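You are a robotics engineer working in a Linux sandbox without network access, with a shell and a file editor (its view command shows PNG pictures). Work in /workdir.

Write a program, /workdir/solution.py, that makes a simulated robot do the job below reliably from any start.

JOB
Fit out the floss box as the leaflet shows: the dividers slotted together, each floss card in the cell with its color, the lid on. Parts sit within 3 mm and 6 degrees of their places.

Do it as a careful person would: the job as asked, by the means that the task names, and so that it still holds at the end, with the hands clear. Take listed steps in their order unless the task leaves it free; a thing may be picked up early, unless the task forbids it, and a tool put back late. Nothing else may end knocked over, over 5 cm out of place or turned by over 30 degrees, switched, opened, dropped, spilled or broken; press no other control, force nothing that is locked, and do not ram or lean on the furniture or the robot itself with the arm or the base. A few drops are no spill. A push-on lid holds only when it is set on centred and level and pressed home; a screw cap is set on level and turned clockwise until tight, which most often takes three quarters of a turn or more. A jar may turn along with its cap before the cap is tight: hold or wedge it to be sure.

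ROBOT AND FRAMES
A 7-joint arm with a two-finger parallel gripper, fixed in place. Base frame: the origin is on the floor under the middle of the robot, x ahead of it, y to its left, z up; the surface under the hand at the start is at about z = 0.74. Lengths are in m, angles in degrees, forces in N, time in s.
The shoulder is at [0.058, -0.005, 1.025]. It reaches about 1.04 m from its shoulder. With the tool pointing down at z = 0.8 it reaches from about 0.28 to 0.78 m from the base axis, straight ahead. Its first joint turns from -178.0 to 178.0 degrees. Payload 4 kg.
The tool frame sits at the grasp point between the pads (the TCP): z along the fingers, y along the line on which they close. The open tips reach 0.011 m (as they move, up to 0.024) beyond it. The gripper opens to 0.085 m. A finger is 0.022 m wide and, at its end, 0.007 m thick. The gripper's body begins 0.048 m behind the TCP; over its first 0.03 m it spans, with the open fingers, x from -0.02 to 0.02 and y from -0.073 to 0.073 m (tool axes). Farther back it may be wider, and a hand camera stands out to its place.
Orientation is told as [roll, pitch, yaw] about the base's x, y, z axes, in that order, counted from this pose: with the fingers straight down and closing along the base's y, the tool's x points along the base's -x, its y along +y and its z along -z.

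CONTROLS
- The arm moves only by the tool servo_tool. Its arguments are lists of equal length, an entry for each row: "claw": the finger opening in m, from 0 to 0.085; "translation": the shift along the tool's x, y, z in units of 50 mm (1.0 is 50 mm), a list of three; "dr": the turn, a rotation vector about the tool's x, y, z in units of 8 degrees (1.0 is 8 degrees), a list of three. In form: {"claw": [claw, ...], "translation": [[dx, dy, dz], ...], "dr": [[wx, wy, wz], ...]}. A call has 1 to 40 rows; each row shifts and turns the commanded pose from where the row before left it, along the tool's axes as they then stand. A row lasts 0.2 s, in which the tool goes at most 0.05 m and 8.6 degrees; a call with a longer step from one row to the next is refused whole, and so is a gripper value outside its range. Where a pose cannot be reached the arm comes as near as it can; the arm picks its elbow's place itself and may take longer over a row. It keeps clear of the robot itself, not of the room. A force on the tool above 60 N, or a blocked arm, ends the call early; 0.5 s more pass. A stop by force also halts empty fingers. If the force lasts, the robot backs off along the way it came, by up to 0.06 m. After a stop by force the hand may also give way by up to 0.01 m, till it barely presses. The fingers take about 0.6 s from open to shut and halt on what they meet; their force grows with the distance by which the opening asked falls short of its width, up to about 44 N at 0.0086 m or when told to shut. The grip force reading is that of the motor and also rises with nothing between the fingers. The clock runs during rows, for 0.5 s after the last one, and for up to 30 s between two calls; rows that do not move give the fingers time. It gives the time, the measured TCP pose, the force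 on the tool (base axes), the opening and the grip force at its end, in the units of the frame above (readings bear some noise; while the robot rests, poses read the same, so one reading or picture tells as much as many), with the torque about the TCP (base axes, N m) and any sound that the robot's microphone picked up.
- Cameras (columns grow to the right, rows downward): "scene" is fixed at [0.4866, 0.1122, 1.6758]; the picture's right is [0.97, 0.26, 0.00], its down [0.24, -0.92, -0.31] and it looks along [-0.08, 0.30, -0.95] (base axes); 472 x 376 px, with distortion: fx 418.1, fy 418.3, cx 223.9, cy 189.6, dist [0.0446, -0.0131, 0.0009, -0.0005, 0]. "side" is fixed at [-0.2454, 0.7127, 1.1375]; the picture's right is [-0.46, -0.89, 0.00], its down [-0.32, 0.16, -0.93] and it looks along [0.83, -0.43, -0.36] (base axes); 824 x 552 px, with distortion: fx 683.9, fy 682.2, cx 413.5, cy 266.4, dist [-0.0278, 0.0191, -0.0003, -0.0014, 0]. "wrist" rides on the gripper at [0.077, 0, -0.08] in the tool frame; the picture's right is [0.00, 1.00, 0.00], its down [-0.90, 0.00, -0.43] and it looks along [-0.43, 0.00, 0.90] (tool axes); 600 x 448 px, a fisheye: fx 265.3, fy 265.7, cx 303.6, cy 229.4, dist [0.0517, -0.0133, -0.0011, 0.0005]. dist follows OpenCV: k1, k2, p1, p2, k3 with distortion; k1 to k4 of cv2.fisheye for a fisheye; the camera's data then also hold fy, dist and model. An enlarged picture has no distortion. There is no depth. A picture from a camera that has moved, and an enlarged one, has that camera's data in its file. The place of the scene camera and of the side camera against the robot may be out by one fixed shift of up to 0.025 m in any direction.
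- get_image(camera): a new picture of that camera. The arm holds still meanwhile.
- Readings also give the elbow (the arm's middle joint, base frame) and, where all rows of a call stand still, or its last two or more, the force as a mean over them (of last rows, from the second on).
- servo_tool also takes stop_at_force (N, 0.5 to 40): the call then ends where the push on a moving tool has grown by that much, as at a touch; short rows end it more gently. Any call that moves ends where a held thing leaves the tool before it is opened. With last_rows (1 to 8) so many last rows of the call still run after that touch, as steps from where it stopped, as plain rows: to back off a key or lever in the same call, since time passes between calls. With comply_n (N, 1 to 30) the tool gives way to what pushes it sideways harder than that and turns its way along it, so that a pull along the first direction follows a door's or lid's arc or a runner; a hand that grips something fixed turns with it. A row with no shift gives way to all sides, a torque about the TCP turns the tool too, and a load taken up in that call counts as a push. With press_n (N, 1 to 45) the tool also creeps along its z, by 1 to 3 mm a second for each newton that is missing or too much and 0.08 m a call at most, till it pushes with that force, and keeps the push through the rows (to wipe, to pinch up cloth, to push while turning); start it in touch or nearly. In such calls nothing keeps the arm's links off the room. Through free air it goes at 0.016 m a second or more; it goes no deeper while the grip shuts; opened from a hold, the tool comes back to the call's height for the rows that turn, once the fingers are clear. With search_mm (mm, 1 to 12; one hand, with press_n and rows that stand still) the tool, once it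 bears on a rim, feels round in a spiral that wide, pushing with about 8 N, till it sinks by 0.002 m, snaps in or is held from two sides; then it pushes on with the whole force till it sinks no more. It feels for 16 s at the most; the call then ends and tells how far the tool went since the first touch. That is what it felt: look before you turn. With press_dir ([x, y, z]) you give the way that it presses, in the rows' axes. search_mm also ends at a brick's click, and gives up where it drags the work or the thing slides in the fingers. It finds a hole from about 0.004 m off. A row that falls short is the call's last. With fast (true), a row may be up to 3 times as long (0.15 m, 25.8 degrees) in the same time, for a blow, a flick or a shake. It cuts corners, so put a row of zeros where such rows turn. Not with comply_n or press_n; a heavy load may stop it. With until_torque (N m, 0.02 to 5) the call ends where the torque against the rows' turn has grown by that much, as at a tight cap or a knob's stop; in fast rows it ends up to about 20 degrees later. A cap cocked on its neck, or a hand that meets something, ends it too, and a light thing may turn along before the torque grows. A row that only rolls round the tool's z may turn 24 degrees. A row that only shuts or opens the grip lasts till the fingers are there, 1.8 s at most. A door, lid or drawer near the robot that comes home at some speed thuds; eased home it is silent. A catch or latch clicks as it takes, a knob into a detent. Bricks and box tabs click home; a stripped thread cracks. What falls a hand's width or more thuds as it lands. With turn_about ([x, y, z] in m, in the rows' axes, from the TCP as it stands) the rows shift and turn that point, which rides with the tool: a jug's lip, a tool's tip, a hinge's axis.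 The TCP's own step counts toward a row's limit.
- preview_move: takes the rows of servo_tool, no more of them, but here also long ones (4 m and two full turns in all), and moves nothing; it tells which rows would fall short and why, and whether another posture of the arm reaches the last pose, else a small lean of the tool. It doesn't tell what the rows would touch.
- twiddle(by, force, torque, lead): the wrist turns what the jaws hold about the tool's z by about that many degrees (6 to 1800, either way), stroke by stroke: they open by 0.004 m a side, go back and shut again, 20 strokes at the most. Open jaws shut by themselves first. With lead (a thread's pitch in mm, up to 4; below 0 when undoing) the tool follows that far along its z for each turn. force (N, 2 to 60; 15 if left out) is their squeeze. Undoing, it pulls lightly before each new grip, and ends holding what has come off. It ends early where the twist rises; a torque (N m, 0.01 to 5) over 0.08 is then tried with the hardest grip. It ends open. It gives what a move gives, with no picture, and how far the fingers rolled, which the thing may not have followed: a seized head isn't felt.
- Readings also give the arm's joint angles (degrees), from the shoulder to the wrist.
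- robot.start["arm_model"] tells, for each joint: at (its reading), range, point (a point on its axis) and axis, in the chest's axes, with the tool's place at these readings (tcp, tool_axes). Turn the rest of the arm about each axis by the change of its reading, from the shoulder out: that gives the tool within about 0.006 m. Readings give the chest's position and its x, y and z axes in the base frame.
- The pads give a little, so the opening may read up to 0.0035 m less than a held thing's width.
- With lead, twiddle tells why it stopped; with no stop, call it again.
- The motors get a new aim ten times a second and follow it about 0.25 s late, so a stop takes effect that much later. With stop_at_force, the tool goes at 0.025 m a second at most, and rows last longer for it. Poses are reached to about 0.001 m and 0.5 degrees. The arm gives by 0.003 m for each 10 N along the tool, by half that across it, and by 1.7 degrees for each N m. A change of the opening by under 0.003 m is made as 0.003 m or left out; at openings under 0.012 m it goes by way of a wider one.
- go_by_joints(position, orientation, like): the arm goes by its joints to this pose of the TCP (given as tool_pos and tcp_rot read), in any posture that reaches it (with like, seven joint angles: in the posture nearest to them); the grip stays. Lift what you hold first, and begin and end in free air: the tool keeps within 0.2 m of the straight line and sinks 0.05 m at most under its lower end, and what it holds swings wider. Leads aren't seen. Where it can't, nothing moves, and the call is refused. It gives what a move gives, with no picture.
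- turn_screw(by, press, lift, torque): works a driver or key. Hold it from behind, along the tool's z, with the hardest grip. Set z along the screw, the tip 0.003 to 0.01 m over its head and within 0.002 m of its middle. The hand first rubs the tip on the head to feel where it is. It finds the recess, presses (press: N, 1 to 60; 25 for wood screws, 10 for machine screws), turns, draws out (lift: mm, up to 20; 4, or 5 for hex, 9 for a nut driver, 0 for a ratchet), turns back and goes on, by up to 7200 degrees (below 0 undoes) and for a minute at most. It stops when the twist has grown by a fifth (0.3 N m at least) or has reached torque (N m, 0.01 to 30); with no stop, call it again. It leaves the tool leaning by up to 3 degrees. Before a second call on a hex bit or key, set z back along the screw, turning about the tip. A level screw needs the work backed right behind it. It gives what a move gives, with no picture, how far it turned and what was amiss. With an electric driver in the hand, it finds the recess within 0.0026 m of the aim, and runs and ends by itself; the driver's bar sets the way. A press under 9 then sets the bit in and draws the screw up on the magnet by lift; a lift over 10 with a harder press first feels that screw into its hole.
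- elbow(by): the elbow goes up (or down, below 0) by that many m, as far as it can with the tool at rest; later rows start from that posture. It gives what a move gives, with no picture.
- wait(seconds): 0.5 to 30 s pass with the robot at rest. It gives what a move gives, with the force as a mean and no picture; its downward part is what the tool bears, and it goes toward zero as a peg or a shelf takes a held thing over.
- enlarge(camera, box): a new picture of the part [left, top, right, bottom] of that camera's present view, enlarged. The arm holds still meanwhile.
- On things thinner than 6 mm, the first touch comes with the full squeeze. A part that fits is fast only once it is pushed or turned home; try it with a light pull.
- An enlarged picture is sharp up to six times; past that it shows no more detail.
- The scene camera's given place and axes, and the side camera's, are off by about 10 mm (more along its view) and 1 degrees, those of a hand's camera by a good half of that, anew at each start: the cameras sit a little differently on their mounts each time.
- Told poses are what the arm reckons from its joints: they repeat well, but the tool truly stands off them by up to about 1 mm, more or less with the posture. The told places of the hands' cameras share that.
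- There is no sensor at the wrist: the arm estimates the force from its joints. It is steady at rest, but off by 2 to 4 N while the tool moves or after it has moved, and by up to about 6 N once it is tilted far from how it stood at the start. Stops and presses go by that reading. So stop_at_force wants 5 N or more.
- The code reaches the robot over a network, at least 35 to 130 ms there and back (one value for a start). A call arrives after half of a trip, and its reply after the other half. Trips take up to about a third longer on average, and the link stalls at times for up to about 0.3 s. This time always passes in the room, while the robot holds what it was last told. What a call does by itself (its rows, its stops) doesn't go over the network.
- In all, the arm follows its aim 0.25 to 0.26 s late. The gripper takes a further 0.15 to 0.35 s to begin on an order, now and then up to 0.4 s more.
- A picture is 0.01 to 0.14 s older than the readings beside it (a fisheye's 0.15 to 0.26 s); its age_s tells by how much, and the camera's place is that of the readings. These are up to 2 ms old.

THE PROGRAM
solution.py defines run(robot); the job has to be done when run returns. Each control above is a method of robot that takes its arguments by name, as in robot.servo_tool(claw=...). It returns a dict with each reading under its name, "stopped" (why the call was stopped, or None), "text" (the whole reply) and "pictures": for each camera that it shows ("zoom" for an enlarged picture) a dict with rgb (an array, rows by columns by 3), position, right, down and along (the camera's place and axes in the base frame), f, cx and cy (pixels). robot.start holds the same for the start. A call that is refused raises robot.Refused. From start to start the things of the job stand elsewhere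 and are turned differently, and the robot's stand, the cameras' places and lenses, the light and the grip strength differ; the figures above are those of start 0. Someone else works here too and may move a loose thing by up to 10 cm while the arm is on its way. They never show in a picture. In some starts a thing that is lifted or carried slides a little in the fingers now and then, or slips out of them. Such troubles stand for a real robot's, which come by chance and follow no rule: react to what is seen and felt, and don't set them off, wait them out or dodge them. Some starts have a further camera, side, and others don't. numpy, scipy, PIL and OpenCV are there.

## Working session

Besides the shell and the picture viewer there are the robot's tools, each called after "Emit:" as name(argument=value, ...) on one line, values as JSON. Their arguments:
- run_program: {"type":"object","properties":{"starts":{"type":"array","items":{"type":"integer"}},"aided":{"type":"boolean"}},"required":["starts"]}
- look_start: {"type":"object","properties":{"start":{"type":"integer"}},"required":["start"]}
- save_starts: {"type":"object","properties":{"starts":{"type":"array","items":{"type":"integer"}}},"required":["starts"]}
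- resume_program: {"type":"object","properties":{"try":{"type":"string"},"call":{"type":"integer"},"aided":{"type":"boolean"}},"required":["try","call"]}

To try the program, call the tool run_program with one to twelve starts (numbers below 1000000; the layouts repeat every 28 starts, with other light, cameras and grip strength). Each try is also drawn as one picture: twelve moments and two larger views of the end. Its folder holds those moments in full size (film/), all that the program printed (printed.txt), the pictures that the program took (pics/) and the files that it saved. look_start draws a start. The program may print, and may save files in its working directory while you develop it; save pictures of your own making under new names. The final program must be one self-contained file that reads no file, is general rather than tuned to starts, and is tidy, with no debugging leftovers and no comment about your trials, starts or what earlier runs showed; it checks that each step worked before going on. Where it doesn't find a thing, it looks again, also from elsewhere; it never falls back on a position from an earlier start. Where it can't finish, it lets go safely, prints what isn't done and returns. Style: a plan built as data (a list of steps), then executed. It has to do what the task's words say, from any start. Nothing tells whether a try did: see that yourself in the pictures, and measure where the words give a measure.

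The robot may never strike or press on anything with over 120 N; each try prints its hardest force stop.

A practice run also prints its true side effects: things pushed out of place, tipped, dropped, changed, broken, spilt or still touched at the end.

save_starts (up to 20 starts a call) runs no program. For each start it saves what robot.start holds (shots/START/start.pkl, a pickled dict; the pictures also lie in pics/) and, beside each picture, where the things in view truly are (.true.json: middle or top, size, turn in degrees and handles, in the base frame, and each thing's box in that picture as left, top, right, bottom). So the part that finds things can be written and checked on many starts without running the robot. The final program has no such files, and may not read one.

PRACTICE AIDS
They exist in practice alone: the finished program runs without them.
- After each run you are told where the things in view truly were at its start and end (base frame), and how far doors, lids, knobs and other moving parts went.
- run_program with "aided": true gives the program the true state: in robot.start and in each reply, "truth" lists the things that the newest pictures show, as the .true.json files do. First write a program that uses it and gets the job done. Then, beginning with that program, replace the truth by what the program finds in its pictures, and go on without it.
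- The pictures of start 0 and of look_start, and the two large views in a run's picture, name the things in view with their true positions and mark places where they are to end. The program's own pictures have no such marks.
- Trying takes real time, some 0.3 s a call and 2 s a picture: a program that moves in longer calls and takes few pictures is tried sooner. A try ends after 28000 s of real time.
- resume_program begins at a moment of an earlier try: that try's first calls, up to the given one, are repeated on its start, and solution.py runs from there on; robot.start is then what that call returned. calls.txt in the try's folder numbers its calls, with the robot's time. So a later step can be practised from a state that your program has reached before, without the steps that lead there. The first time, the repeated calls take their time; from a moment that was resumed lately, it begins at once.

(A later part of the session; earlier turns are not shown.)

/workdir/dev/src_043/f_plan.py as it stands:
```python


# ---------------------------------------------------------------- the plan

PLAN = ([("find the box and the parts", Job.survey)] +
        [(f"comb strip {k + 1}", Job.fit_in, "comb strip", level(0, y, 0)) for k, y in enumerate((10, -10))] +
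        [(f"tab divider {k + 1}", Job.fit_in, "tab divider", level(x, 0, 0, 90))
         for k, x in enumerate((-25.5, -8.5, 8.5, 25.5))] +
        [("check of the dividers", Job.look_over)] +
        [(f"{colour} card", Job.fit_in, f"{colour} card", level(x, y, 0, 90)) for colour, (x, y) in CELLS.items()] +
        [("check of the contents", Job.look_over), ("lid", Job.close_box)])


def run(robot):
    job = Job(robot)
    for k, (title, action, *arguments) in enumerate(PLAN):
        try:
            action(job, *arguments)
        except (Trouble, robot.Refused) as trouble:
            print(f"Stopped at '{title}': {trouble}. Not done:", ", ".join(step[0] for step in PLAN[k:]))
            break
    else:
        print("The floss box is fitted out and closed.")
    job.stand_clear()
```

```bash
cd /workdir; sed -n 420,504p src/e_job.py; cat src/f_plan.py
```

```text
    def survey(self):
        self.persist(self.measure_box, 4)
        self.persist(self.find_kit, 4)

    def fit_in(self, seats):
        """Fill the seats, each with the nearest free part of its name; the far seats first, to carry nothing over the rest."""
        def free(name):
            return [part for part in self.parts if part.name == name and part.seat is None]

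        source = np.mean([part.middle for name, _ in seats for part in free(name)], 0) - self.box.middle
        for name, seat in sorted(seats, key=lambda entry: source @ (self.box.pose @ entry[1])[:3, 3]):
            part = min(free(name), key=lambda part: norm(part.middle - self.box.middle))
            part.seat = seat
            self.settle(part)
        self.look_over(part.shape)

    def look_over(self, *shapes):
        """Go through the parts of those shapes in the box till none of them needs setting straight."""
        for _ in range(8):
            if all([self.settle(part) for part in self.parts if part.seat is not None and part.shape in shapes]):
                return

    def knob_grasps(self):
        """Grips on the knob, the better the less they turn the wrist both here and over the box."""
        for yaw, lean in itertools.product(range(0, 360, 15), (0, 6, 12, 18, -6, -12, -18)):
            grip = level(0, 0, 40, yaw) @ pose(turn=(0, lean, 0)) @ DOWN @ pose((0, 0, -tip_of(19)))
            seat = self.handy(LID, self.box.pose @ LID_SEAT, inv(grip), 40)
            yield Grasp(abs(lean) + self.arm.twist(seat @ grip) / 40, self.lid.pose @ grip, inv(grip), 19, (36,))

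    def take_lid(self):
        grasp = self.choose(self.lid, self.knob_grasps())
        if not grasp:
            raise Trouble("the lid's knob is out of reach")
        self.take(self.lid, grasp)

    def measure_lid(self):
        """See how the lid hangs in the fingers. Its tilt cannot be told, so one that has slid needs a fresh grip."""
        frame, quality = fit(LID, self.lid.pose, [self.eye.zoom(self.lid.middle, 90)], (3, 3, 2, 0.4, 0.4, 15),
                             rounds=5, tries=1500)
        slide = inv(self.lid.pose) @ frame
        if quality < 0.45 or norm(slide[:2, 3]) > 2.5 or norm(turn_of(slide)) > 4:
            raise Trouble("the lid has slid in the fingers")
        self.lid.pose, self.hold = frame, inv(self.arm.tool) @ frame

    def press_lid(self):
        """Lower the lid over the rim and press it home."""
        home = self.bring(self.lid, self.measure_lid) @ inv(self.hold)
        self.move(raised(home, 13), step=6)
        self.move(raised(home, 12), step=1)
        if not self.arm.move(raised(home, 3), step=1, stop_at_force=7, rest=1):
            self.arm.move(raised(home, -12), step=1, stop_at_force=14, rest=1)
        self.check_hold()
        if self.arm.tool[2, 3] > home[2, 3] + 2.5:
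            raise Trouble("the lid does not go on")
        self.let_go(14)

    def tipped_cards(self):
        return [part for part in self.parts if part.shape is CARD and self.look_in_box(part) and not self.sits(part)]

    def close_box(self):
        """Put the lid on. It comes off again if it sits askew, or if a card is seen to have tipped under it."""
        self.lid.seat, tries = LID_SEAT, 16

        def attempt(tried):
            self.find_lid()
            if not self.in_box(self.lid):
                self.look_over(COMB, DIVIDER, *[CARD] * bool(tried))
                self.take_lid()
                self.press_lid()
                return False
            self.check_box(self.glance(LID, self.lid.pose))
            if self.sits(self.lid) and (not self.tipped_cards() or tried > tries - 4):
                return True
            self.take_lid()
            self.put_down(self.lid)
            return False

        self.persist(attempt, tries)
        crooked = [part.name for part in self.parts if not self.sits(part)]
        if crooked:
            raise Trouble(f"not straight in the closed box: {', '.join(crooked)}")

    def stand_clear(self):
        self.arm.move(raised(self.arm.aim, max(0, TABLE + 200 - self.arm.aim[2, 3])))


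# ---------------------------------------------------------------- the plan

CARDS = [(f"{colour} card", level(x, y, 0, 90)) for colour, (x, y) in CELLS.items()]
LEAFLET = {"comb strips": [("comb strip", level(0, y, 0)) for y in (10, -10)],
           "tab dividers": [("tab divider", level(x, 0, 0, 90)) for x in (-25.5, -8.5, 8.5, 25.5)],
           "first row of cards": CARDS[:5],
           "second row of cards": CARDS[5:]}
PLAN = ([("find the box and the parts", Job.survey)] +
        [(title, Job.fit_in, seats) for title, seats in LEAFLET.items()] +
        [("lid", Job.close_box)])


def run(robot):
    job = Job(robot)
    for k, (title, action, *arguments) in enumerate(PLAN):
        try:
            action(job, *arguments)
        except (Trouble, robot.Refused) as trouble:
            print(f"Stopped at '{title}': {trouble}. Not done:", ", ".join(step[0] for step in PLAN[k:]))
            break
    else:
        print("The floss box is fitted out and closed.")
    job.stand_clear()
```

```bash
cd /workdir; cat src/d_bench.py
```

```text
# ---------------------------------------------------------------- what stands on the table

class Thing:
    def __init__(self, name, shape, frame, colours=()):
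        self.name, self.shape, self.pose, self.colours = name, shape, frame, colours
        self.seat, self.astray, self.missed, self.pushed = None, False, 0, 0

    @property
    def middle(self):
        return carry(self.pose, self.shape.middle[None])[0]


def points_of(things, near, radius):
    """Points on the things' surfaces, within a level distance of a place."""
    clouds = [carry(thing.pose, thing.shape.skin) for thing in things
              if norm((thing.middle - near)[:2]) < radius + norm(thing.shape.high - thing.shape.middle)]
    points = np.vstack(clouds + [np.zeros((0, 3))])
    return points[norm(points[:, :2] - near[:2], axis=1) < radius]


def slab(name, frame, halves):
    return Thing(name, Shape([block(*halves, (-5, 0))]), frame)


class Bench:
    """The robot at the table: where things are, and how it gets about and looks at them."""

    def __init__(self, robot):
        self.arm = Arm(robot)
        self.eye = Eye(self.arm)
        self.box = self.lid = self.mat = self.held = self.hold = None
        self.parts, self.rails, self.trays = [], [], []

    def things(self, *without):
        return [thing for thing in self.parts + self.rails + [self.box, self.lid]
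                if thing and thing is not self.held and thing not in without]

    def cloud(self, near, radius, *without):
        return points_of(self.things(*without) + self.trays + [self.mat] * bool(self.mat), near, radius)

    def screens(self, thing, *without):
        """What may stand between the camera and a thing."""
        near = [other for other in self.things(thing, self.lid, *without) if norm(other.middle - thing.middle) < 100]
        if self.held and self.held not in (thing, self.lid):
            self.held.pose = self.arm.tool @ self.hold
            near.append(self.held)
        return [(other.shape, other.pose) for other in near] + [(pads_shape(self.arm.width), self.arm.tool)] * (thing is self.held)

    def in_box(self, thing):
        return (abs(carry(inv(self.box.pose), thing.middle[None])[0]) < (50, 61, 90 if thing is self.lid else 60)).all()

    def set_box(self, frame):
        for thing in self.things(self.box):
            if thing not in self.rails and self.in_box(thing):
                thing.pose = frame @ inv(self.box.pose) @ thing.pose
        self.box.pose = frame

    # ---- moving

    def move(self, *goals, **options):
        """A move that has to arrive, with what is held still in the hand."""
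        stop = self.arm.move(*goals, **options)
        if stop == SHORT:
            for goal in goals[np.argmin([norm((goal - self.arm.tool)[:3, 3]) for goal in goals]):]:
                if stop in (None, SHORT):
                    stop = self.arm.move(goal, step=5, stop_at_force=8)
            self.arm.stuck = stop == SHORT
            if self.arm.stuck and norm(self.arm.tool - goals[-1]) < 5:
                stop = None
        self.check_hold()
        if stop:
            raise Trouble(f"the arm stopped: {stop}")

    def check_hold(self):
        if self.held:
            thing, self.held.pose = self.held, self.arm.tool @ self.hold
            if self.arm.width < 0.7:
                self.held, thing.astray = None, True
                raise Trouble(f"the {thing.name} slipped out")

    def shortfall(self, frame, cloud, gap):
        """How much higher the hand and its load must be to pass over everything with a gap."""
        load = [(hand_shape(self.arm.width), frame)] + ([(self.held.shape, frame @ self.hold)] if self.held else [])
        corners = np.vstack([carry(place, shape.corners) for shape, place in load])
        cloud = cloud[cloud[:, 2] > corners[:, 2].min() - gap]
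        if not len(cloud):
            return 0.0
        near = cdist(corners[:, :2], cloud[:, :2]) < 24
        return max(0.0, (cloud[:, 2] + gap - corners[:, 2:])[near].max(initial=0))

    def travel(self, goal, gap=8.0, claw=None):
        """Straight up as far as needed, across, and straight down."""
        if self.arm.wound_up() and not self.held:
            self.arm.unwind(TABLE + 300)
        ends = [self.arm.aim, goal]
        cloud = self.cloud((ends[0] + goal)[:3, 3] / 2, norm((ends[0] - goal)[:2, 3]) / 2 + 160)[::3]
        ends = [raised(end, self.shortfall(end, cloud, gap)) for end in ends]
        way = self.arm.between(*ends, 15)
        tops = [frame[2, 3] + lack for frame in way for lack in [self.shortfall(frame, cloud, gap)] if lack > 0.5]
        ends = [raised(end, max([0] + [top - end[2, 3] for top in tops])) for end in ends]
        lift = [ends[0]] * 2 if ends[0][2, 3] > self.arm.aim[2, 3] + 0.5 else []
        if lift and claw is not None:
            self.move(*lift, step=20, rest=0)
            lift = []
        self.move(*lift, *[ends[1]] * (2 if ends[1][2, 3] > goal[2, 3] + 0.5 else 0), goal, claw=claw)

    # ---- looking

    def look(self, at, radius, distance, stands):
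        """Pictures of a place from each of the stands; wide ones if no radius is given."""
        views = []
        for stand in stands:
            self.travel(self.eye.stand(at, distance, **stand), gap=15, claw=None if self.held else 85)
            views.append(self.eye.zoom(at, radius) if radius else self.eye.wide())
        return views

    def refit(self, thing, views, spread, least, **options):
        """Fit a thing near where it is thought to be; tells whether it is there."""
        frame, quality = fit(thing.shape, thing.pose, views, spread, self.screens(thing), **options)
        if quality >= least and thing is self.box:
            self.set_box(level(*frame[:3, 3], yaw_of(frame)))
        elif quality >= least:
            thing.pose = frame
        return quality >= least

    def box_spots(self):
        """Places to look for the box: where the first pictures show its mat, then all round."""
        views = [View(picture) for picture in self.arm.robot.start["pictures"].values()]
        spots = apart([blob([view], np.array([400, 0, TABLE]), 800, 5, MAT_COLOUR, 100) for view in views], 150)
        return ([frame[:3, 3] for _, frame in spots] +
                [level(0, 0, 0, bearing)[:3, :3] @ (580, 0, TABLE) for bearing in (0, 30, 60, -30, -60, 90, -90)])

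    def find_empty_box(self):
        for spot in ([self.box.pose[:3, 3]] if self.box else []) + self.box_spots():
            view, = self.look(spot, None, 380, [dict(ahead=16)])
            score, frame = box_guesses(view, np.r_[spot[:2], TABLE + 8], 220)[0]
            if score > 0.55:
                self.box = Thing("box", BOX, frame)
                return
        raise Trouble("the box is not to be seen")

    def feel_floor(self):
        """The empty box's pose with its height as the fingertips feel it; None if they meet it elsewhere."""
        tool = level(*self.box.pose[:3, 3], self.arm.easy_yaw(self.box.middle)) @ DOWN @ pose((0, 0, -tip_of(0)))
        self.travel(raised(tool, 35), claw=0)
        for height, step in ((7, 5), (-8, 1)):
            if self.arm.move(raised(tool, height), step=step, stop_at_force=7, rest=1):
                break
        rise = self.arm.tool[2, 3] - tool[2, 3]
        self.arm.move(raised(tool, 35), step=15, rest=0)
        return raised(self.box.pose, rise) if abs(rise) < 6 else None

    def measure_box(self, tried):
        """Look at the box from four sides and feel its floor, which also tells how the camera sits on the hand."""
        self.find_empty_box()
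        views = self.look(self.box.middle, 85, 190, [dict(lean=0, turn=turn) for turn in (0, -75, 75)] + [{}])
        rough = [fit(BOX, box_guesses(view, self.box.pose[:3, 3], 90)[0][1], [view], (5, 5, 20, 0, 0, 5),
                     rounds=5, tries=1200)[0] for view in views]
        fine = [fit(BOX_FLOOR, frame, [view], (2, 2, 3, 2, 2, 1)) for frame, view in zip(rough, views)]
        found = [edges_found(BOX_FLOOR, frame, view, 1.5) for (frame, _), view in zip(fine, views)]
        _, self.box.pose, misfit = solve_mount(self.eye.mount, rough[0], views, found)
        if misfit > 1.2 or min(quality for _, quality in fine) < 0.5:
            raise Trouble("the views of the box do not agree")
        touched = self.feel_floor()
        if touched is None:
            raise Trouble("the box's floor is not where it was seen")
        self.eye.mount, self.box.pose, _ = solve_mount(self.eye.mount, touched, views, found, felt=30)
        return True

    def find_trays(self, stand):
        felt = self.box.pose[:3, 3] + (0, 0, FELT_OVER_FLOOR)
        view, = self.look(felt, None, 400, [dict(ahead=16, **stand)])
        self.trays = [slab("tray", frame, np.add(halves, 3)) for _, frame, halves in tray_guesses(view, felt, 480)[:2]]
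        image, places = view.plan(self.box.pose[:3, 3] - (0, 0, MAT_UNDER_FLOOR), 280, 2.0)
        green = cv2.morphologyEx(np.uint8(hues(image) @ hues(MAT_COLOUR) > 0.85), cv2.MORPH_OPEN, np.ones((7, 7)))
        for tray in self.trays:
            green &= (abs(carry(inv(tray.pose), places)[..., :2]) > tray.shape.high[:2]).any(-1)
        if green.any():
            middle, size, yaw = cv2.minAreaRect(np.float32(places[green > 0][:, :2]))
            self.mat = slab("mat", level(*middle, places[0, 0, 2], yaw), np.divide(size, 2))

    def find_parts(self, swing):
        """Find the strips, the cards and the lid on the trays; tells whether all are there."""
        found = []
        for tray in self.trays:
            views = self.look(tray.middle + (0, 0, 15), 175, 330, [dict(swing=s, lean=15) for s in (-swing, swing)])
            frames = grid(tray.pose, (*(tray.shape.high[:2] - 16), 0), 2.5, [np.eye(4), level(0, 0, 0, 90)])
            dividers = apart(hunt(DIVIDER, frames, views, (3, 3, 1, 0, 0, 3), 8, 12), 30)[:4]
            found.append((sum(quality for quality, _ in dividers), dividers, tray, views, frames))
        (*_, card_tray, card_views, card_frames), (_, dividers, _, views, frames) = sorted(found, key=lambda f: f[0])
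        free = cdist(frames[:, :2, 3], [frame[:2, 3] for _, frame in dividers]).min(1) > 30
        combs = apart(hunt(COMB, frames[free], views, (3, 3, 1, 0, 0, 3), 6, 12), 30)[:2]
        cards = apart(hunt(CARD, white_topped(card_frames, card_views, 500), card_views, (3, 3, 1, 0, 0, 3), 18, 12), 30)
        felt = colour_at(card_frames[::200, :3, 3], card_views)
        costs = [[norm(shade(face_colour(CARD, frame, card_views) / felt * 125) - shade(colour)) - quality
                  for quality, frame in cards] for colour in FLOSS.values()]
        cards = [cards[k] for k in linear_sum_assignment(costs)[1]]
        kit = ([("comb strip", COMB, *guess) for guess in combs] + [("tab divider", DIVIDER, *guess) for guess in dividers] +
               [(f"{colour} card", CARD, *guess) for colour, guess in zip(FLOSS, cards)])
        teeth = carry(combs[0][1], np.array([(x, 0, COMB.height) for x in range(-34, 35, 17)]))
        white = (2 * colour_at(teeth, views) + face_colour(COMB, combs[0][1], views)) / 3
        self.parts = [Thing(name, shape, frame, [white if shape is COMB else face_colour(
                          shape, frame, card_views if shape is CARD else views), white])
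                      for name, shape, quality, frame in kit if quality > (0.42 if shape is CARD else 0.5)]
        self.rails = [Thing("rails", RAILS[part.shape], part.pose) for part in self.parts]
        knob = blob(views, frames[:, :3, 3].mean(0) + (0, 0, 45), 190, 2, KNOB_COLOUR, 6)[1]
        self.lid = Thing("lid", LID, raised(knob, -45))
        return len(self.parts) == 16

    def find_kit(self, tried):
        stand, swing = (({}, 26), (dict(lean=10, swing=12), 18), (dict(lean=35, swing=-12), 32))[tried % 3]
        self.find_trays(stand)
        if not self.find_parts(swing):
            raise Trouble("not all parts are to be seen")
        self.find_lid()
        return True

    def find_lid(self):
        """Find the lid by its knob: near where it was, else anywhere on the table."""
        for k, spot in enumerate([self.lid.middle] * 2 + [thing.middle for thing in [self.box] + self.trays]):
            spot, lean = np.r_[spot[:2], self.box.pose[2, 3] + 30], 20 + 4 * k
            views = self.look(spot, 170 if k else 100, 300 if k else 220, [dict(swing=s, lean=lean) for s in (-20, 20)])
            knobs = [blob(views, spot + (0, 0, z), 170 if k else 60, 2, KNOB_COLOUR, 6) for z in range(5, 75, 5)]
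            score, knob = max(knobs, key=lambda guess: guess[0])
            if k and score > 0.4:
                views = self.look(knob[:3, 3] - (0, 0, 20), 100, 220, [dict(swing=s, lean=lean) for s in (-20, 20)])
            found = hunt(LID, grid(knob, (4, 4, 6), 2, LID_TURNS) @ level(0, 0, -44), views, (3, 3, 4, 3, 3, 3), 1, 10)
            frame, quality = fit(LID, self.lid.pose, views, (2, 2, 2, 2, 2, 2))
            found = apart(found + [(quality + 0.06, frame)] * (quality > 0.5), 0)
            if score > 0.4 and (found[0][0] < 0.45 or self.lid.astray):
                found += hunt(LID, grid(knob, (3, 3, 6), 3, LID_TILTS) @ level(0, 0, -44), views, (3, 3, 4, 5, 5, 4), 4, 4)
            quality, frame = apart(found, 0)[0]
            if score > 0.4 and quality > 0.42:
                self.lid.pose = level(*frame[:3, 3], yaw_of(frame)) if tilt_of(frame) < 2 else frame
                self.lid.astray = False
                return
        raise Trouble("the lid is not to be seen")

    def check_box(self, view):
        """Correct the box's pose from a picture; where it has been moved, find it again. Tells if it was there."""
        cards = sum(part.shape is CARD and self.in_box(part) for part in self.parts)
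        if self.refit(self.box, [view], (4, 4, 0, 0, 0, 3), 0.54 - 0.012 * cards):
            return True
        if self.held is self.lid:
            raise Trouble("the box is not to be seen under the lid")
        for lean in (20, 0, 35):
            views = self.look(self.box.middle, 190, 330, [dict(swing=s, lean=lean, ahead=22) for s in (-12, 12)])
            frames = grid(self.box.pose, (120, 120, 0), 4, [level(0, 0, 0, yaw) for yaw in range(-45, 46, 5)])
            quality, frame = hunt(BOX, frames, views, (4, 4, 0, 0, 0, 4), 3, 10)[0]
            if quality > 0.45:
                self.set_box(frame)
                return False
        raise Trouble("the box is not to be seen")

    def by_seat(self, part):
        """Whether a part is in or over its seat, as far as is known."""
        return part.seat is not None and norm((part.middle - (self.box.pose @ part.seat)[:3, 3])[:2]) < 9

    def read_seat(self, part, view):
        """Find how a part rests in its seat; tells whether it is there."""
        seat = self.box.pose @ part.seat
        if part.shape is CARD:
            whites = sample(view.rgb, view.pixels(carry(self.box.pose, COMB_TOPS)))[0]
            scores = flange_contrast(seat @ RESTS, view, whites[np.argsort(whites.min(1))[-6:]].mean(0))
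            frame, there = seat @ RESTS[scores.argmax()], scores.max() > (0.22 if self.in_box(self.lid) else 0.36)
        else:
            frame, quality = fit(part.shape, seat, [view], (1.5, 1.5, 2, 6, 2, 2), self.screens(part))
            there = quality > 0.6
        if there:
            part.pose, part.astray = frame, False
        return there

    def glance(self, shape, frame, aside=0.0):
        """A picture from over an upright part, along its length, or from so many degrees aside."""
        middle = carry(frame, shape.middle[None])[0]
        turn = wrap(yaw_of(frame) - self.arm.easy_yaw(middle), period=180)
        swing, lean = level(0, 0, 0, turn % 180)[:2, 0] * aside
        radius = 80 if norm(middle - self.box.middle) < 70 else 35 + shape.high[0] / 2
        return self.look(middle, radius, 170 + 1.5 * aside, [dict(lean=lean, swing=swing, turn=turn, ahead=2)])[0]

    def look_in_box(self, part):
        """Look for a part in its seat, and at the cards next to it; tells whether it is there."""
        for _ in range(3):
            view = self.glance(part.shape, self.box.pose @ part.seat)
            if self.check_box(view):
                break
        for other in self.parts:
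            if other is not part and other.shape is CARD and self.by_seat(other) and norm(other.seat - part.seat) < 20:
                self.read_seat(other, view)
        return self.read_seat(part, view)

    def ground_under(self, points):
        heights = np.full(len(points), self.box.pose[2, 3] - TABLE_UNDER_FLOOR)
        for ground in [self.mat] * bool(self.mat) + self.trays:
            heights[(abs(carry(inv(ground.pose), points)[:, :2]) < ground.shape.high[:2]).all(1)] = ground.pose[2, 3]
        return heights

    def inland(self, point):
        """How far a place lies inside the area of the trays and the box."""
        corners = np.vstack([carry(thing.pose, thing.shape.corners) for thing in self.trays + [self.box]])
        return cv2.pointPolygonTest(cv2.convexHull(np.float32(corners[:, :2])), point[:2], True)

    def can_rest(self, thing, cloud):
        """Whether a thing could lie like that: not sunk into the ground or the box, and borne round its middle."""
        skin = carry(thing.pose, thing.shape.skin)
        gaps = skin[:, 2] - self.ground_under(skin)
        borne = np.float32(skin[np.minimum(gaps, KDTree(cloud).query(skin, distance_upper_bound=4)[0]) < 3, :2])
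        return (np.percentile(gaps, 2) > -2.5 and BOX.room(self.box.pose, skin) > -2.4 and len(borne) > 2 and
                cv2.pointPolygonTest(cv2.convexHull(borne), thing.middle[:2], True) > -4)

    def search(self, part, spot, turn):
        """Look for a part round a spot, however it lies there: (how sure it is, pose). Over 1 is sure."""
        floor = np.r_[spot[:2], self.box.pose[2, 3] - TABLE_UNDER_FLOOR]
        stands = [dict(lean=13 + 29 * np.cos(a), swing=29 * np.sin(a)) for a in np.radians(turn + np.array([120, 0, 240]))]
        views = self.look(floor + (0, 0, 25), 115, 250, stands)
        if norm(self.box.middle - floor) < 110:
            self.refit(self.box, views, (4, 4, 0, 0, 0, 3), 0.5)
        known = [thing for thing in self.things(part, self.lid) if norm(thing.middle - floor) < 210]
        cloud, bearers = self.cloud(floor, 210, part, self.lid), self.cloud(floor, 210, part)
        views = [without_edges(view, known, cloud) for view in views]

        def judged(seed):
            guess = Thing(part.name, part.shape, seed)
            others = self.screens(guess, part)
            guess.pose, _ = fit(part.shape, seed, views, (3, 3, 3, 10, 6, 6), others)
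            edges, paint = support(part, guess.pose, views, others, cloud)
            sure = (edges + 0.3 * paint) / (0.47 if self.in_box(guess) else 0.6)
            sure *= np.clip(1 + self.inland(guess.middle) / 60, 0.65, 1)
            return sure * (paint > 0.3 and self.can_rest(guess, bearers)), guess.pose

        guesses = [judged(part.pose)]
        if guesses[0][0] < 1.1:
            guesses += [judged(seed) for _, seed in unlike(part.shape, scan(part, views, floor, cloud), 20)]
        return apart(guesses, 0)[0]

    def locate(self, part):
        """Bring a part's pose up to date."""
        if self.by_seat(part):
            in_doubt = part.astray
            if self.look_in_box(part) and not (in_doubt and abs(part.pose[2, 2]) < 0.97):
                return
        elif not part.astray and abs(part.pose[2, 2]) > 0.93:
            views = [self.glance(part.shape, part.pose, aside) for aside in (24, 0)]
            if self.refit(part, views, (10, 6, 0.3, 8, 0.3, 4), 0.55, rounds=5, tries=1500):
                return
        part.astray, guesses = True, []
        round_about = [part.middle + level(0, 0, 0, bearing)[:3, 0] * 110 for bearing in range(0, 360, 60)]
        for k, spot in enumerate([part.middle] * 2 + [spot for spot in round_about if self.inland(spot) > -30]):
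            guesses.append(self.search(part, spot, 50 * (k % 2)))
            if guesses[-1][0] > 1:
                break
        sure, frame = apart(guesses, 0)[0]
        if sure < 0.75:
            raise Trouble(f"the {part.name} is not to be seen")
        part.pose, part.astray = frame, False
```

```bash
cd /workdir; cat src/b_shapes.py; cat dev/tail.py; cat dev/ev.sh dev/br.sh dev/tips.py
```

```text
# ---------------------------------------------------------------- shapes

def block(x, y, z):
    """A block from its three ranges; a single number stands for minus to plus that."""
    return np.array([sorted(r) if np.ndim(r) else (-r, r) for r in (x, y, z)], float).T


def loop(corners):
    return list(zip(corners, corners[1:] + corners[:1]))


def ring(x, y, z):
    (x0, y0, _), (x1, y1, _) = block(x, y, 0)
    return loop([(x0, y0, z), (x1, y0, z), (x1, y1, z), (x0, y1, z)])


def outline(half, y=0.0):
    """The edges round a plate, from the (x, z) corners of its right half."""
    return loop([(x, y, z) for x, z in half + [(-x, z) for x, z in half[::-1]]])


def plate(half, thick):
    across = [((s * x, -thick / 2, z), (s * x, thick / 2, z)) for x, z in half for s in (1, -1)]
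    return outline(half, thick / 2) + outline(half, -thick / 2) + across


def dots(edges, spacing, least=0, lengthwise=1.0):
    """Points along edges, with the edges' directions; those along x may stand wider apart."""
    points, ways = [], []
    for a, b in np.array(edges, float):
        length = norm(b - a)
        count = max(round(length / spacing / (lengthwise if abs(b - a)[0] > 0.9 * length else 1) + 0.2), least)
        points += [a + (b - a) * (0.5 + 0.9 * ((k + 0.5) / count - 0.5)) for k in range(count)]
        ways += [(b - a) / length] * count
    return np.array(points), np.array(ways)


def screened(points, eye, blocks):
    """Which points lie behind one of the blocks."""
    ray = eye - points
    ray = np.where(abs(ray) < 1e-9, 1e-9, ray)[:, None]
    near, far = (blocks[:, 0] + 0.2 - points[:, None]) / ray, (blocks[:, 1] - 0.2 - points[:, None]) / ray
    enter, leave = np.minimum(near, far).max(2), np.maximum(near, far).min(2)
    return ((leave > np.maximum(enter, 0)) & (enter < 1)).any(1)


def surface(blocks, spacing=2.0):
    points = []
    for low, high in blocks:
        ticks = [np.linspace(a, b, 2 + int((b - a) / spacing)) for a, b in zip(low, high)]
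        cells = np.stack(np.meshgrid(*ticks), -1).reshape(-1, 3)
        points.append(cells[((cells == low) | (cells == high)).any(1)])
    return np.vstack(points)


class Shape:
    """What a thing fills (blocks), its edges, and a few points on them for a first search."""

    def __init__(self, blocks, edges=None, rough=None, spacing=1.5, lengthwise=1.0, faint=False):
        self.blocks, self.faint = np.array(blocks), faint
        self.low, self.high = self.blocks[:, 0].min(0), self.blocks[:, 1].max(0)
        self.middle = (self.low + self.high) / 2
        self.twins = [np.eye(4), HALF_TURN]
        if edges:
            self.points, self.ways = dots(edges, spacing, 2, lengthwise)
            self.rough = dots(rough or edges, 4 * spacing)

    def skin(self):
        return surface(self.blocks)

    def corners(self):
        return surface(self.blocks, 25)

    def room(self, frame, points):
        """How far the nearest of the points stays outside."""
        points = frame[:3, :3].T @ (points - frame[:3, 3]).T
        points = points[:, ((points > self.low[:, None] - 5) & (points < self.high[:, None] + 5)).all(0)]
        return min(np.maximum(low[:, None] - points, points - high[:, None]).max(0).min(initial=5) for low, high in self.blocks)

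    def seen(self, frame, view, others):
        points = carry(frame, self.points)
        keep = view.shows(view.pixels(points))
        for shape, place in [(self, frame), (hand_shape(view.width), view.tool), *others]:
            local = carry(inv(place), np.vstack([points[keep], view.frame[:3, 3]]))
            keep[keep] = ~screened(local[:-1], local[-1], shape.blocks)
        return keep


def tip_of(claw):
    """How far the fingertips stand beyond the TCP at an opening."""
    return 24 - 57.15 + np.sqrt(57.15 ** 2 - (claw / 2 - 5.9) ** 2)


def hand_shape(claw):
    return hand_at(round(2 * claw) / 4)


@functools.lru_cache(None)
def hand_at(gap):
    tip = tip_of(2 * gap)
    finger = [(11, 0, 7, 0, 38), (7.5, 7, 12, 3.6, 9.5), (7.5, 7, 15, 9.5, 26), (14, 4, 24, 26, 40),
              (19, 3, 36, 40, 52), (19, 3, 52 - gap / 2, 52, tip + 48)]
    blocks = [block(x, (s * (gap + y0), s * (gap + y1)), (tip - z0, tip - z1))
              for x, y0, y1, z0, z1 in finger for s in (1, -1)]
    return Shape(blocks + [block(20, 52 + gap / 2, (-78, -48)), block(45, 52 + gap / 2, (-220, -78))])


def pads_shape(claw):
    return Shape([block(12, (side * (claw / 2 - 0.5), side * 12), (-14, 24)) for side in (1, -1)])


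class Plate(Shape):
    """A flat part: x along it, y through it, z up from its lower edge.

    faces are points (x, z) in its own colour and, if any, in white. holds and spare_holds are places (x, z, direction,
    depth) for a grip by the faces, at the upper edge and at the others. pinches are places (x, z, direction, width)
    for a grip across the part where it lies flat.
    """

    def __init__(self, blocks, edges, rough, thick, faces, holds, spare_holds, pinches, reversible=False, spacing=1.5):
        super().__init__(blocks, edges, rough, spacing, lengthwise=2)
        self.thick, self.holds, self.spare_holds, self.pinches = thick, holds, spare_holds, pinches
        self.faces = [np.array([(x, 0, z) for x, z in face], float) for face in faces]
        self.height = self.high[2]
        if reversible:
            self.twins += [pose((0, 0, self.height), (180, 0, 0)) @ twin for twin in self.twins]


COMB_HALF = [(41.5, 0), (42.5, 1), (42.5, 24)] + [
    corner for x in (25.5, 8.5) for corner in
    ((x + 3.7, 24), (x + 2.5, 22), (x + 2.5, 11.5), (x - 2.5, 11.5), (x - 2.5, 22), (x - 3.7, 24))]
COMB = Plate([block(42.5, 2, (0, 11.5))] + [block(x, 2, (11.5, 24)) for x in
                                            ((-42.5, -28), (-23, -11), (-6, 6), (11, 23), (28, 42.5))],
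             plate(COMB_HALF, 4), outline(COMB_HALF), thick=4,
             faces=[itertools.product((-35, -17, 0, 17, 35), (5, 19))],
             holds=[(x, 24, 0, 7.5) for x in (0, 17, -17, 25, -25)],
             spare_holds=[(x, 0, 180, 9) for x in (0, 25, -25)] + [(42.5 * s, 12, 90 * s, 12) for s in (1, -1)],
             pinches=[(x, 12, 0, 24) for x in (0, 17, -17, 33, -33)])

DIVIDER_HALF = [(6.3, 0), (7.5, 2), (7.5, 12.5), (12.5, 12.5), (12.5, 2), (13.7, 0), (51.5, 0), (52.5, 1), (52.5, 24),
                (10, 24), (10, 35), (7, 38)]
DIVIDER = Plate([block(52.5, 2, (12.5, 24)), block(10, 2, (24, 35)), block(7, 2, (35, 38))] +
                [block(x, 2, (0, 12.5)) for x in ((-52.5, -12.5), (-7.5, 7.5), (12.5, 52.5))],
                plate(DIVIDER_HALF, 4), outline(DIVIDER_HALF), thick=4,
                faces=[[*itertools.product((-46, -24, 0, 24, 46), (6, 18)), (0, 32)]],
                holds=[(0, 38, 0, 7)] + [(x, 24, 0, 7) for x in (27, -27, 38, -38)],
                spare_holds=[(x, 0, 180, 9) for x in (0, 30, -30)] + [(52.5 * s, 12, 90 * s, 12) for s in (1, -1)],
                pinches=[(0, 19, 0, 38)] + [(x, 12, 0, 24) for x in (25, -25, 42, -42)] + [(0, 37, 90, 20)])

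FLANGES = [[(16.2, z), (19, z + 2.2), (19, z + 5.3), (16.2, z + 7.5)] for z in (0, 33.5)]
FLOSS_SIDES = [((x, 0, 9), (x, 0, 32)) for x in (-15.5, 15.5)]
CARD = Plate([block(18, .75, (0, 41)), block(19, .75, (2, 39)), block(15.3, 1.5, (7.5, 33.5)), block(11, 3.7, (8.5, 32.5))],
             plate(FLANGES[0], 1.5) + plate(FLANGES[1], 1.5),
             outline(FLANGES[0]) + outline(FLANGES[1]) + FLOSS_SIDES, thick=1.5,
             faces=[itertools.product((-9, 0, 9), (13, 20.5, 28)), itertools.product((-14, -6, 6, 14), (3, 38))],
             holds=[(x, 41, 0, 6) for x in (0, 8, -8)], spare_holds=[(19, z, 90, 7) for z in (-4, 45)],
             pinches=[(0, 20.5, 90, 38), (0, 20.5, 0, 41)], reversible=True, spacing=1.1)


def resting_card(top):
    """How a card rests in its cell with its top that far aside: upright, or with its floss against one side."""
    lean = np.sign(top) * np.arctan(max(0, abs(top) - 2.8) / 17)
    return pose((0, top - CARD.height * np.tan(lean), 0.75 * abs(lean)), (-np.degrees(lean), 0, 0))


RESTS = np.array([level(0, 0, 0, yaw) @ resting_card(top)
                  for yaw in np.arange(-9, 9.1, 1) for top in np.arange(-10, 10.1, 0.25)])
COLOURS = {"red": (165, 40, 50), "orange": (225, 110, 50), "yellow": (225, 185, 55), "green": (65, 130, 60),
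           "teal": (30, 115, 115), "blue": (45, 65, 145), "purple": (120, 70, 160), "pink": (235, 145, 175),
           "grey": (145, 140, 145), "black": (50, 47, 50)}
FLOSS = {"red": (163, 66, 63), "orange": (173, 89, 44), "yellow": (163, 137, 42), "green": (49, 97, 55),
         "teal": (55, 109, 104), "blue": (48, 70, 135), "purple": (104, 62, 129), "pink": (170, 104, 129),
         "grey": (117, 110, 110), "black": (62, 60, 58)}
CELLS = {name: (side * (17 * (k % 5) - 34), side * 32.5)
         for k, name in enumerate(COLOURS) for side in [1 if k < 5 else -1]}
COMB_TOPS = np.array([(x + d, y, 24.0) for x in range(-34, 35, 17) for d in (-2, 2) for y in (-10, 10)])
WALLS = ([block(x, 57.5, (0, 23.5)) for x in ((-46.5, -40.5), (40.5, 46.5))] +
         [block(46.5, y, (0, 23.5)) for y in ((-57.5, -53), (53, 57.5))] +
         [block(x, 61, (0, 14)) for x in ((-50, -46), (46, 50))] +
         [block(50, y, (0, 14)) for y in ((-61, -57), (57, 61))] + [block(50, 61, (-5, 0))])
PATCHES = [edge for x, y in CELLS.values() for edge in ring((x - 6, x + 6), (y - 18, y + 18), 0)]
BOX_FLOOR = Shape(WALLS, PATCHES, spacing=2)
BOX = Shape(WALLS, PATCHES + ring(45.8, 56.8, 24) + ring(46.5, 57.5, 23.3) + ring(41.2, 53.7, 24) +
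            ring(40.5, 53, 23.3) + ring(50, 61, 13.4), spacing=3)


def circle(radius, z):
    return loop([(radius * np.cos(a), radius * np.sin(a), z) for a in np.arange(20) * np.pi / 10])


KNOB_COLOUR, MAT_COLOUR = (130, 60, 170), (60, 125, 90)
LID = Shape([block(49.5, 60.5, (0, 33))] + [block(x, y, (33, 52.5)) for x, y in ((8.8, 3), (6.6, 6.6), (3, 8.8))],
            ring(49.5, 60.5, 33) + ring(49.8, 60.8, 0) + circle(9.4, 52.5) + circle(9.5, 33.5), spacing=2, faint=True)
LID_SEAT = level(0, 0, 14)
LID_TURNS = [level(0, 0, 0, yaw) for yaw in range(0, 180, 3)]
LID_TILTS = [level(0, 0, 0, bearing) @ pose(turn=(tilt, 0, 0)) @ turn
             for tilt in (7, 14, 22, 30) for bearing in range(0, 360, 30) for turn in LID_TURNS[::2]]
RAILS = {shape: Shape([block(length, (side * gap, side * (gap + 5)), (0, 5.5)) for side in (1, -1)],
                      ring(length, (gap, gap + 5), 5.5) + ring(length, (-gap, -gap - 5), 5.5))
         for shape, length, gap in ((COMB, 31, 2.3), (DIVIDER, 39.5, 2.3), (CARD, 19, 1.1))}
TABLE, FELT_OVER_FLOOR, MAT_UNDER_FLOOR, TABLE_UNDER_FLOOR = 740, 1.6, 5.2, 8.4


# ================= dev hooks
import pickle, time, traceback
np.set_printoptions(precision=1, suppress=True, linewidth=200)
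class Dev: go_on=False; log=None; job=None; n=0; truth=[]; calls=0; t0=time.process_time()
def say(*a): print(*a, file=Dev.log, flush=True)
def P(T): return f"{T[:3,3]} y{yaw_of(T):.1f} t{tilt_of(T):.1f}"
def state():
    j=Dev.job; f=lambda t:(t.name,t.pose,t.seat)
    return dict(colours=[t.colours for t in j.parts],astray=[t.astray for t in j.parts],mount=j.eye.mount,box=j.box and j.box.pose,lid=j.lid and j.lid.pose,parts=[f(t) for t in j.parts],rails=[t.pose for t in j.rails],
                ground=[(t.name,t.pose,t.shape.high[:2]) for t in j.trays+[j.mat] if t],held=j.parts.index(j.held) if j.held in j.parts else ('lid' if j.held else None),hold=j.hold)
def hook(cls,name,after=None,before=None):
    old=getattr(cls,name)
    def new(self,*a,**k):
        if before: before(self,*a,**k)
        r=old(self,*a,**k)
        if after: after(self,r,*a,**k)
        return r
    setattr(cls,name,new)
def watch(n,r):
    j=Dev.job
    if not (j and j.box): return
    seats=[('c1',0,10),('c2',0,-10)]+[(f'd{k+1}',x,0) for k,x in enumerate((-25.5,-8.5,8.5,25.5))]+[(k[:3] if k!='grey' else 'gry',*v) for k,v in CELLS.items()]
    b=[t for t in r['truth'] if t['name']=='floss box']
    if not b: return
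    B=level(*np.multiply(b[0]['centre'],1000),yaw_of(j.box.pose)); out=[]; seen=Dev.__dict__.get('seen') or {}
    for s in seats:
        nm='comb strip' if s[0] in('c1','c2') else 'tab divider' if s[0][0]=='d' else 'floss card'
        c=[(carry(inv(B),np.multiply([t['centre']],1000))[0][:2]-s[1:],t) for t in r['truth'] if t['name']==nm and t['centre'][2]<0.773]
        c=[x for x in c if norm(x[0])<7]
        if c and abs(c[0][1]['tilt']-seen.get(s[0],0))>=2:
            seen[s[0]]=c[0][1]['tilt']; out.append(f"{s[0]} {c[0][0][1 if nm[0]=='c' else 0]:+.1f}/{c[0][1]['tilt']}")
    Dev.seen=seen
    if out: say(f'  TILT c{Dev.calls} {n}',*out)
class Spy:
    def __init__(s,r): s._r=r; s.start=r.start; s.Refused=r.Refused; Dev.truth=r.start.get('truth',[])
    def __getattr__(s,n):
        def f(**k):
            r=getattr(s._r,n)(**k); Dev.calls+=1
            if r.get('truth'): Dev.truth=r['truth']; watch(n,r)
            return r
        return f
def on_view(e,v,*a):
    Dev.n+=1; v.n=Dev.n
    ok,buf=cv2.imencode('.png',v.rgb)
    pickle.dump(dict(png=buf,lens=v.lens,tool=v.tool,width=v.width,state=state(),truth=Dev.truth),open(f'v{Dev.n}.pkl','wb'))
    say(f'  view {Dev.n} call {Dev.calls}')
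hook(Eye,'view',on_view)
def on_move(a,r,*g,**k):
    d=a.reading; say(f"    move c{Dev.calls} t{d['time']} {a.tool[:3,3]} {a.split(a.tool)[3:]} e{(a.tool-g[-1])[:3,3] if g else ''} w{a.width:.1f} j{np.round(d['joint angles'][2:]).astype(int)} F{d['wrist_force']}",r or '',d.get('sound') or '')
hook(Arm,'move',on_move)
def truth_of(t):
    nm='floss card' if 'card' in t.name else 'floss box' if t.name=='box' else t.name
    c=[x for x in Dev.truth if x['name']==nm]
    if not c: return ''
    m=t.middle if t.name!='box' else t.pose[:3,3]+(0,0,9.5)
    x=min(c,key=lambda x:norm(np.multiply(x['centre'],1000)-m)); e=m-np.multiply(x['centre'],1000)
    return f"ERR{e} ty{x.get('yaw')} tt{x.get('tilt')}" if norm(e)<30 else 'ERR none near'
_fit=fit
def fit(*a,**k):
    r=_fit(*a,**k); Dev.last=r; return r
def on_refit(j,r,t,views,spread,*a,**k):
    say(f"  refit {t.name} v{[v.n for v in views]} q{Dev.last[1]:.2f} {r} {P(Dev.last[0])} d{(inv(Dev.before)@Dev.last[0])[:3,3]}{turn_of(inv(Dev.before)@Dev.last[0])}",truth_of(t))
hook(Bench,'refit',on_refit,lambda j,t,*a,**k:setattr(Dev,'before',t.pose))
hook(Bench,'read_seat',lambda j,r,t,v:say(f"  read {t.name} v{v.n} {r} q{Dev.contrast if t.shape is CARD else Dev.last[1]:.2f}",(inv(j.box.pose@t.seat)@t.pose)[:3,3],turn_of(inv(j.box.pose@t.seat)@t.pose),truth_of(t)))
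_fc=flange_contrast
def flange_contrast(*a):
    r=_fc(*a); Dev.contrast=r.max(); return r
hook(Arm,'unwind',before=lambda a,at:say(' UNWIND',a.reading['joint angles']))
hook(Job,'take',before=lambda j,t,g:say(f' take {t.name} w{g.width} lean {180-tilt_of(g.tool):.0f} cost {g.cost:.0f} claw {g.claw} scoop {g.entry is not g.tool}'))
hook(Job,"ease_in",lambda j,r,s:r or say(" EASE failed"))
hook(Job,"sink",lambda j,r,s:r or say(" SINK failed"))
hook(Job,'measure_lid',lambda j,r:say('  lid hold',j.hold[:3,3],turn_of(j.hold@DOWN),f'q{Dev.last[1]:.2f}'))
hook(Job,'settle',lambda j,r,t:say(f' settled {t.name} {r}',np.array(misfit(t,j.box.pose@t.seat))))
if 0: hook(Job,'sits',lambda j,r,t:say(f' sits {t.name} {r}',np.array(misfit(t,j.box.pose@t.seat))))
hook(Bench,'find_lid',lambda j,r:say(' lid',P(j.lid.pose),Dev.last[1]))
hook(Bench,'feel_floor',lambda j,r:say(' felt',j.box.pose[2,3],r is not None and r[2,3]))
hook(Bench,'measure_box',lambda j,r,*a:say(' box',P(j.box.pose),truth_of(j.box),'mount',(inv(j.eye.told)@j.eye.mount)[:3,3],turn_of(inv(j.eye.told)@j.eye.mount)))
hook(Bench,'find_parts',lambda j,r,*a:[say(' part',t.name,P(t.pose),truth_of(t)) for t in j.parts])
def on_search(j,r,t,spot,*a):
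    g=sorted(Dev.found,key=lambda g:-g[0][0]-.3*g[0][1]); Dev.found=[]
    say(f' search {t.name} {j.parts.index(t)} v{Dev.n} at {spot[:2]} {r[0]:.2f}',' '.join(f'{e:.2f}/{p:.2f}'+'*'*(f is r[1]) for (e,p),f in g[:4]),P(r[1]),truth_of(Thing(t.name,t.shape,r[1])))
hook(Bench,'search',on_search)
Dev.found=[]; _sup=support
def support(p,f,*a):
    r=_sup(p,f,*a); Dev.found.append((r,f)); return r
for nm in ('shelves','put_down','push','make_room'): hook(Job,nm,before=lambda j,t,*a,nm=nm:say(f' {nm} {t.name} call {Dev.calls}'))
_init=Trouble.__init__
def _tr(s,*a): _init(s,*a); say('TROUBLE',*a)
Trouble.__init__=_tr
hook(Bench,'__init__',before=lambda j,*a:setattr(Dev,'job',j))
def step(title,f):
    def g(j,*a):
        say('=====',title,'call',Dev.calls,f'cpu {time.process_time()-Dev.t0:.0f}'); pickle.dump(state(),open(f's{Dev.calls}.pkl','wb'))
        try: return getattr(j,f.__name__)(*a)
        except Trouble as e:
            say('FAILED',title,e)
            raise
    return g
_settle=Job.settle
def settle(j,p):
    if not j.by_seat(p): say('===',p.name,'call',Dev.calls,f'cpu {time.process_time()-Dev.t0:.0f}'); pickle.dump(state(),open(f's{Dev.calls}.pkl','wb'))
    try: return _settle(j,p)
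    except Trouble as e:
        if not Dev.go_on: raise
        say('FAILED',p.name,e); p.seat=None; return True
Job.settle=settle
_run=run
def run(robot):
    Dev.log=open('log.txt','w'); Dev.n=0; Dev.calls=0
    PLAN[:]=[(s[0],step(s[0],s[1]),*s[2:]) for s in PLAN]
    try: _run(Spy(robot))
    except Exception: say(traceback.format_exc()); print(traceback.format_exc()[-600:])
    say('END',f'cpu {time.process_time()-Dev.t0:.0f}')
SH=lambda n: COMB if 'comb' in n else DIVIDER if 'div' in n else CARD
def resumed(robot,start,file):
    """A Job as it stood in an earlier run."""
    Dev.log=open('log.txt','w'); Dev.n=0; Dev.calls=0
    spy=Spy(robot); now=spy.start; spy.start=pickle.load(open(f'/workdir/shots/{start}/start.pkl','rb'))
    j=Job(spy); j.arm.reading=now; j.arm.aim=j.arm.tool; j.arm.claw=j.arm.width
    st=pickle.load(open('/workdir/runs/'+file,'rb')); st=st.get('state',st); j.eye.mount=st['mount']
    j.box=Thing('box',BOX,st['box']); j.lid=Thing('lid',LID,st['lid'])
    j.parts=[Thing(n,SH(n),T) for n,T,_ in st['parts']]
    for p,(n,T,seat),H in zip(j.parts,st['parts'],st['rails']): p.seat=seat
    for p,c,a in zip(j.parts,st.get('colours',[]),st.get('astray',[])): p.colours=c; p.astray=a
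    j.rails=[Thing('rails',RAILS[p.shape],T) for p,T in zip(j.parts,st['rails'])]
    g=[slab(n,T,h) for n,T,h in st['ground']]; j.trays=[t for t in g if t.name=='tray']; j.mat=([t for t in g if t.name=='mat']+[None])[0]
    return j
def on_tipped(j,r,c):
    t=[x for x in Dev.truth if x['name']=='floss card' and norm(np.multiply(x['centre'],1000)-c.middle)<8]
    Dev.tip=f"{r:+.0f}/{Dev.contrast:.2f}/{t[0]['tilt'] if t else '?'}"; say('  tipped',c.name,Dev.tip,f'w{j.arm.width:.1f} v{Dev.n}')
hook(Job,'tipped_to',on_tipped)
#!/bin/bash
# short events of runs with a prefix
for d in /workdir/runs/$1*; do echo "== $(basename $d)"; /workdir/dev/br.sh $(basename $d) | grep -vE "^===|^ (felt|box|lid )|tipped|^ search|^ take .*cost|TILT|lid hold|stopped in row [0-9]+: touch|UNWIND" | cut -c1-${3:-130} | head -${2:-14}; done; python /workdir/dev/tips.py $1
#!/bin/bash
# events of a run: br.sh RUN [from-pattern]
sed -n "/${2:-=====}/,\$p" /workdir/runs/$1/log.txt | awk '/^  view/{next} /^ part /{next} /^    move/{ if ($0 ~ /F\[[^]]*\] +[a-zA-Z]/) {s=$0; sub(/ the commanded pose.*/,"",s); sub(/the force on the tool changed by as much as was asked;/,"touch",s); print substr(s,4,170)}; next} /^  (refit|read)/&&/True/&&!/lid/{next} /^ take/&&/scoop False/&&/lean 0 /{next} /^ settled/{next} /^ sits/&&/False \[ *[0-9][0-9]/{next} {print substr($0,1,165)}'
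import sys,re,glob
for d in sorted(glob.glob(f'/workdir/runs/{sys.argv[1]}*')):
    seq=[];name=None;out=[];free=0
    for l in open(d+'/log.txt'):
        m=re.match(r'  tipped (\w+) card (.)(\d)/[\d.]+/(\w+|\?)',l)
        if m: name=m[1]; seq.append((m[2] if m[3]=='1' else 'o')+(str(min(int(m[4]),180-int(m[4]))) if m[4]!='?' else '?')); continue
        m=re.match(r'  read (\w+) card v\d+ (\w+) q\S+ (\[.*?\]) \[ *(\S+).*tt(\d+)',l)
        if seq and (m and m[1]==name or l.startswith(' take')):
            t=f'{abs(float(m[4])):.0f}' if m else '?'
            if len(seq)==1 and t=='0': free+=1
            else: out.append(f"{name[:3]}:{''.join(seq)}>{t}")
            seq=[]
    print(d[-11:],'free',free,*out)
```

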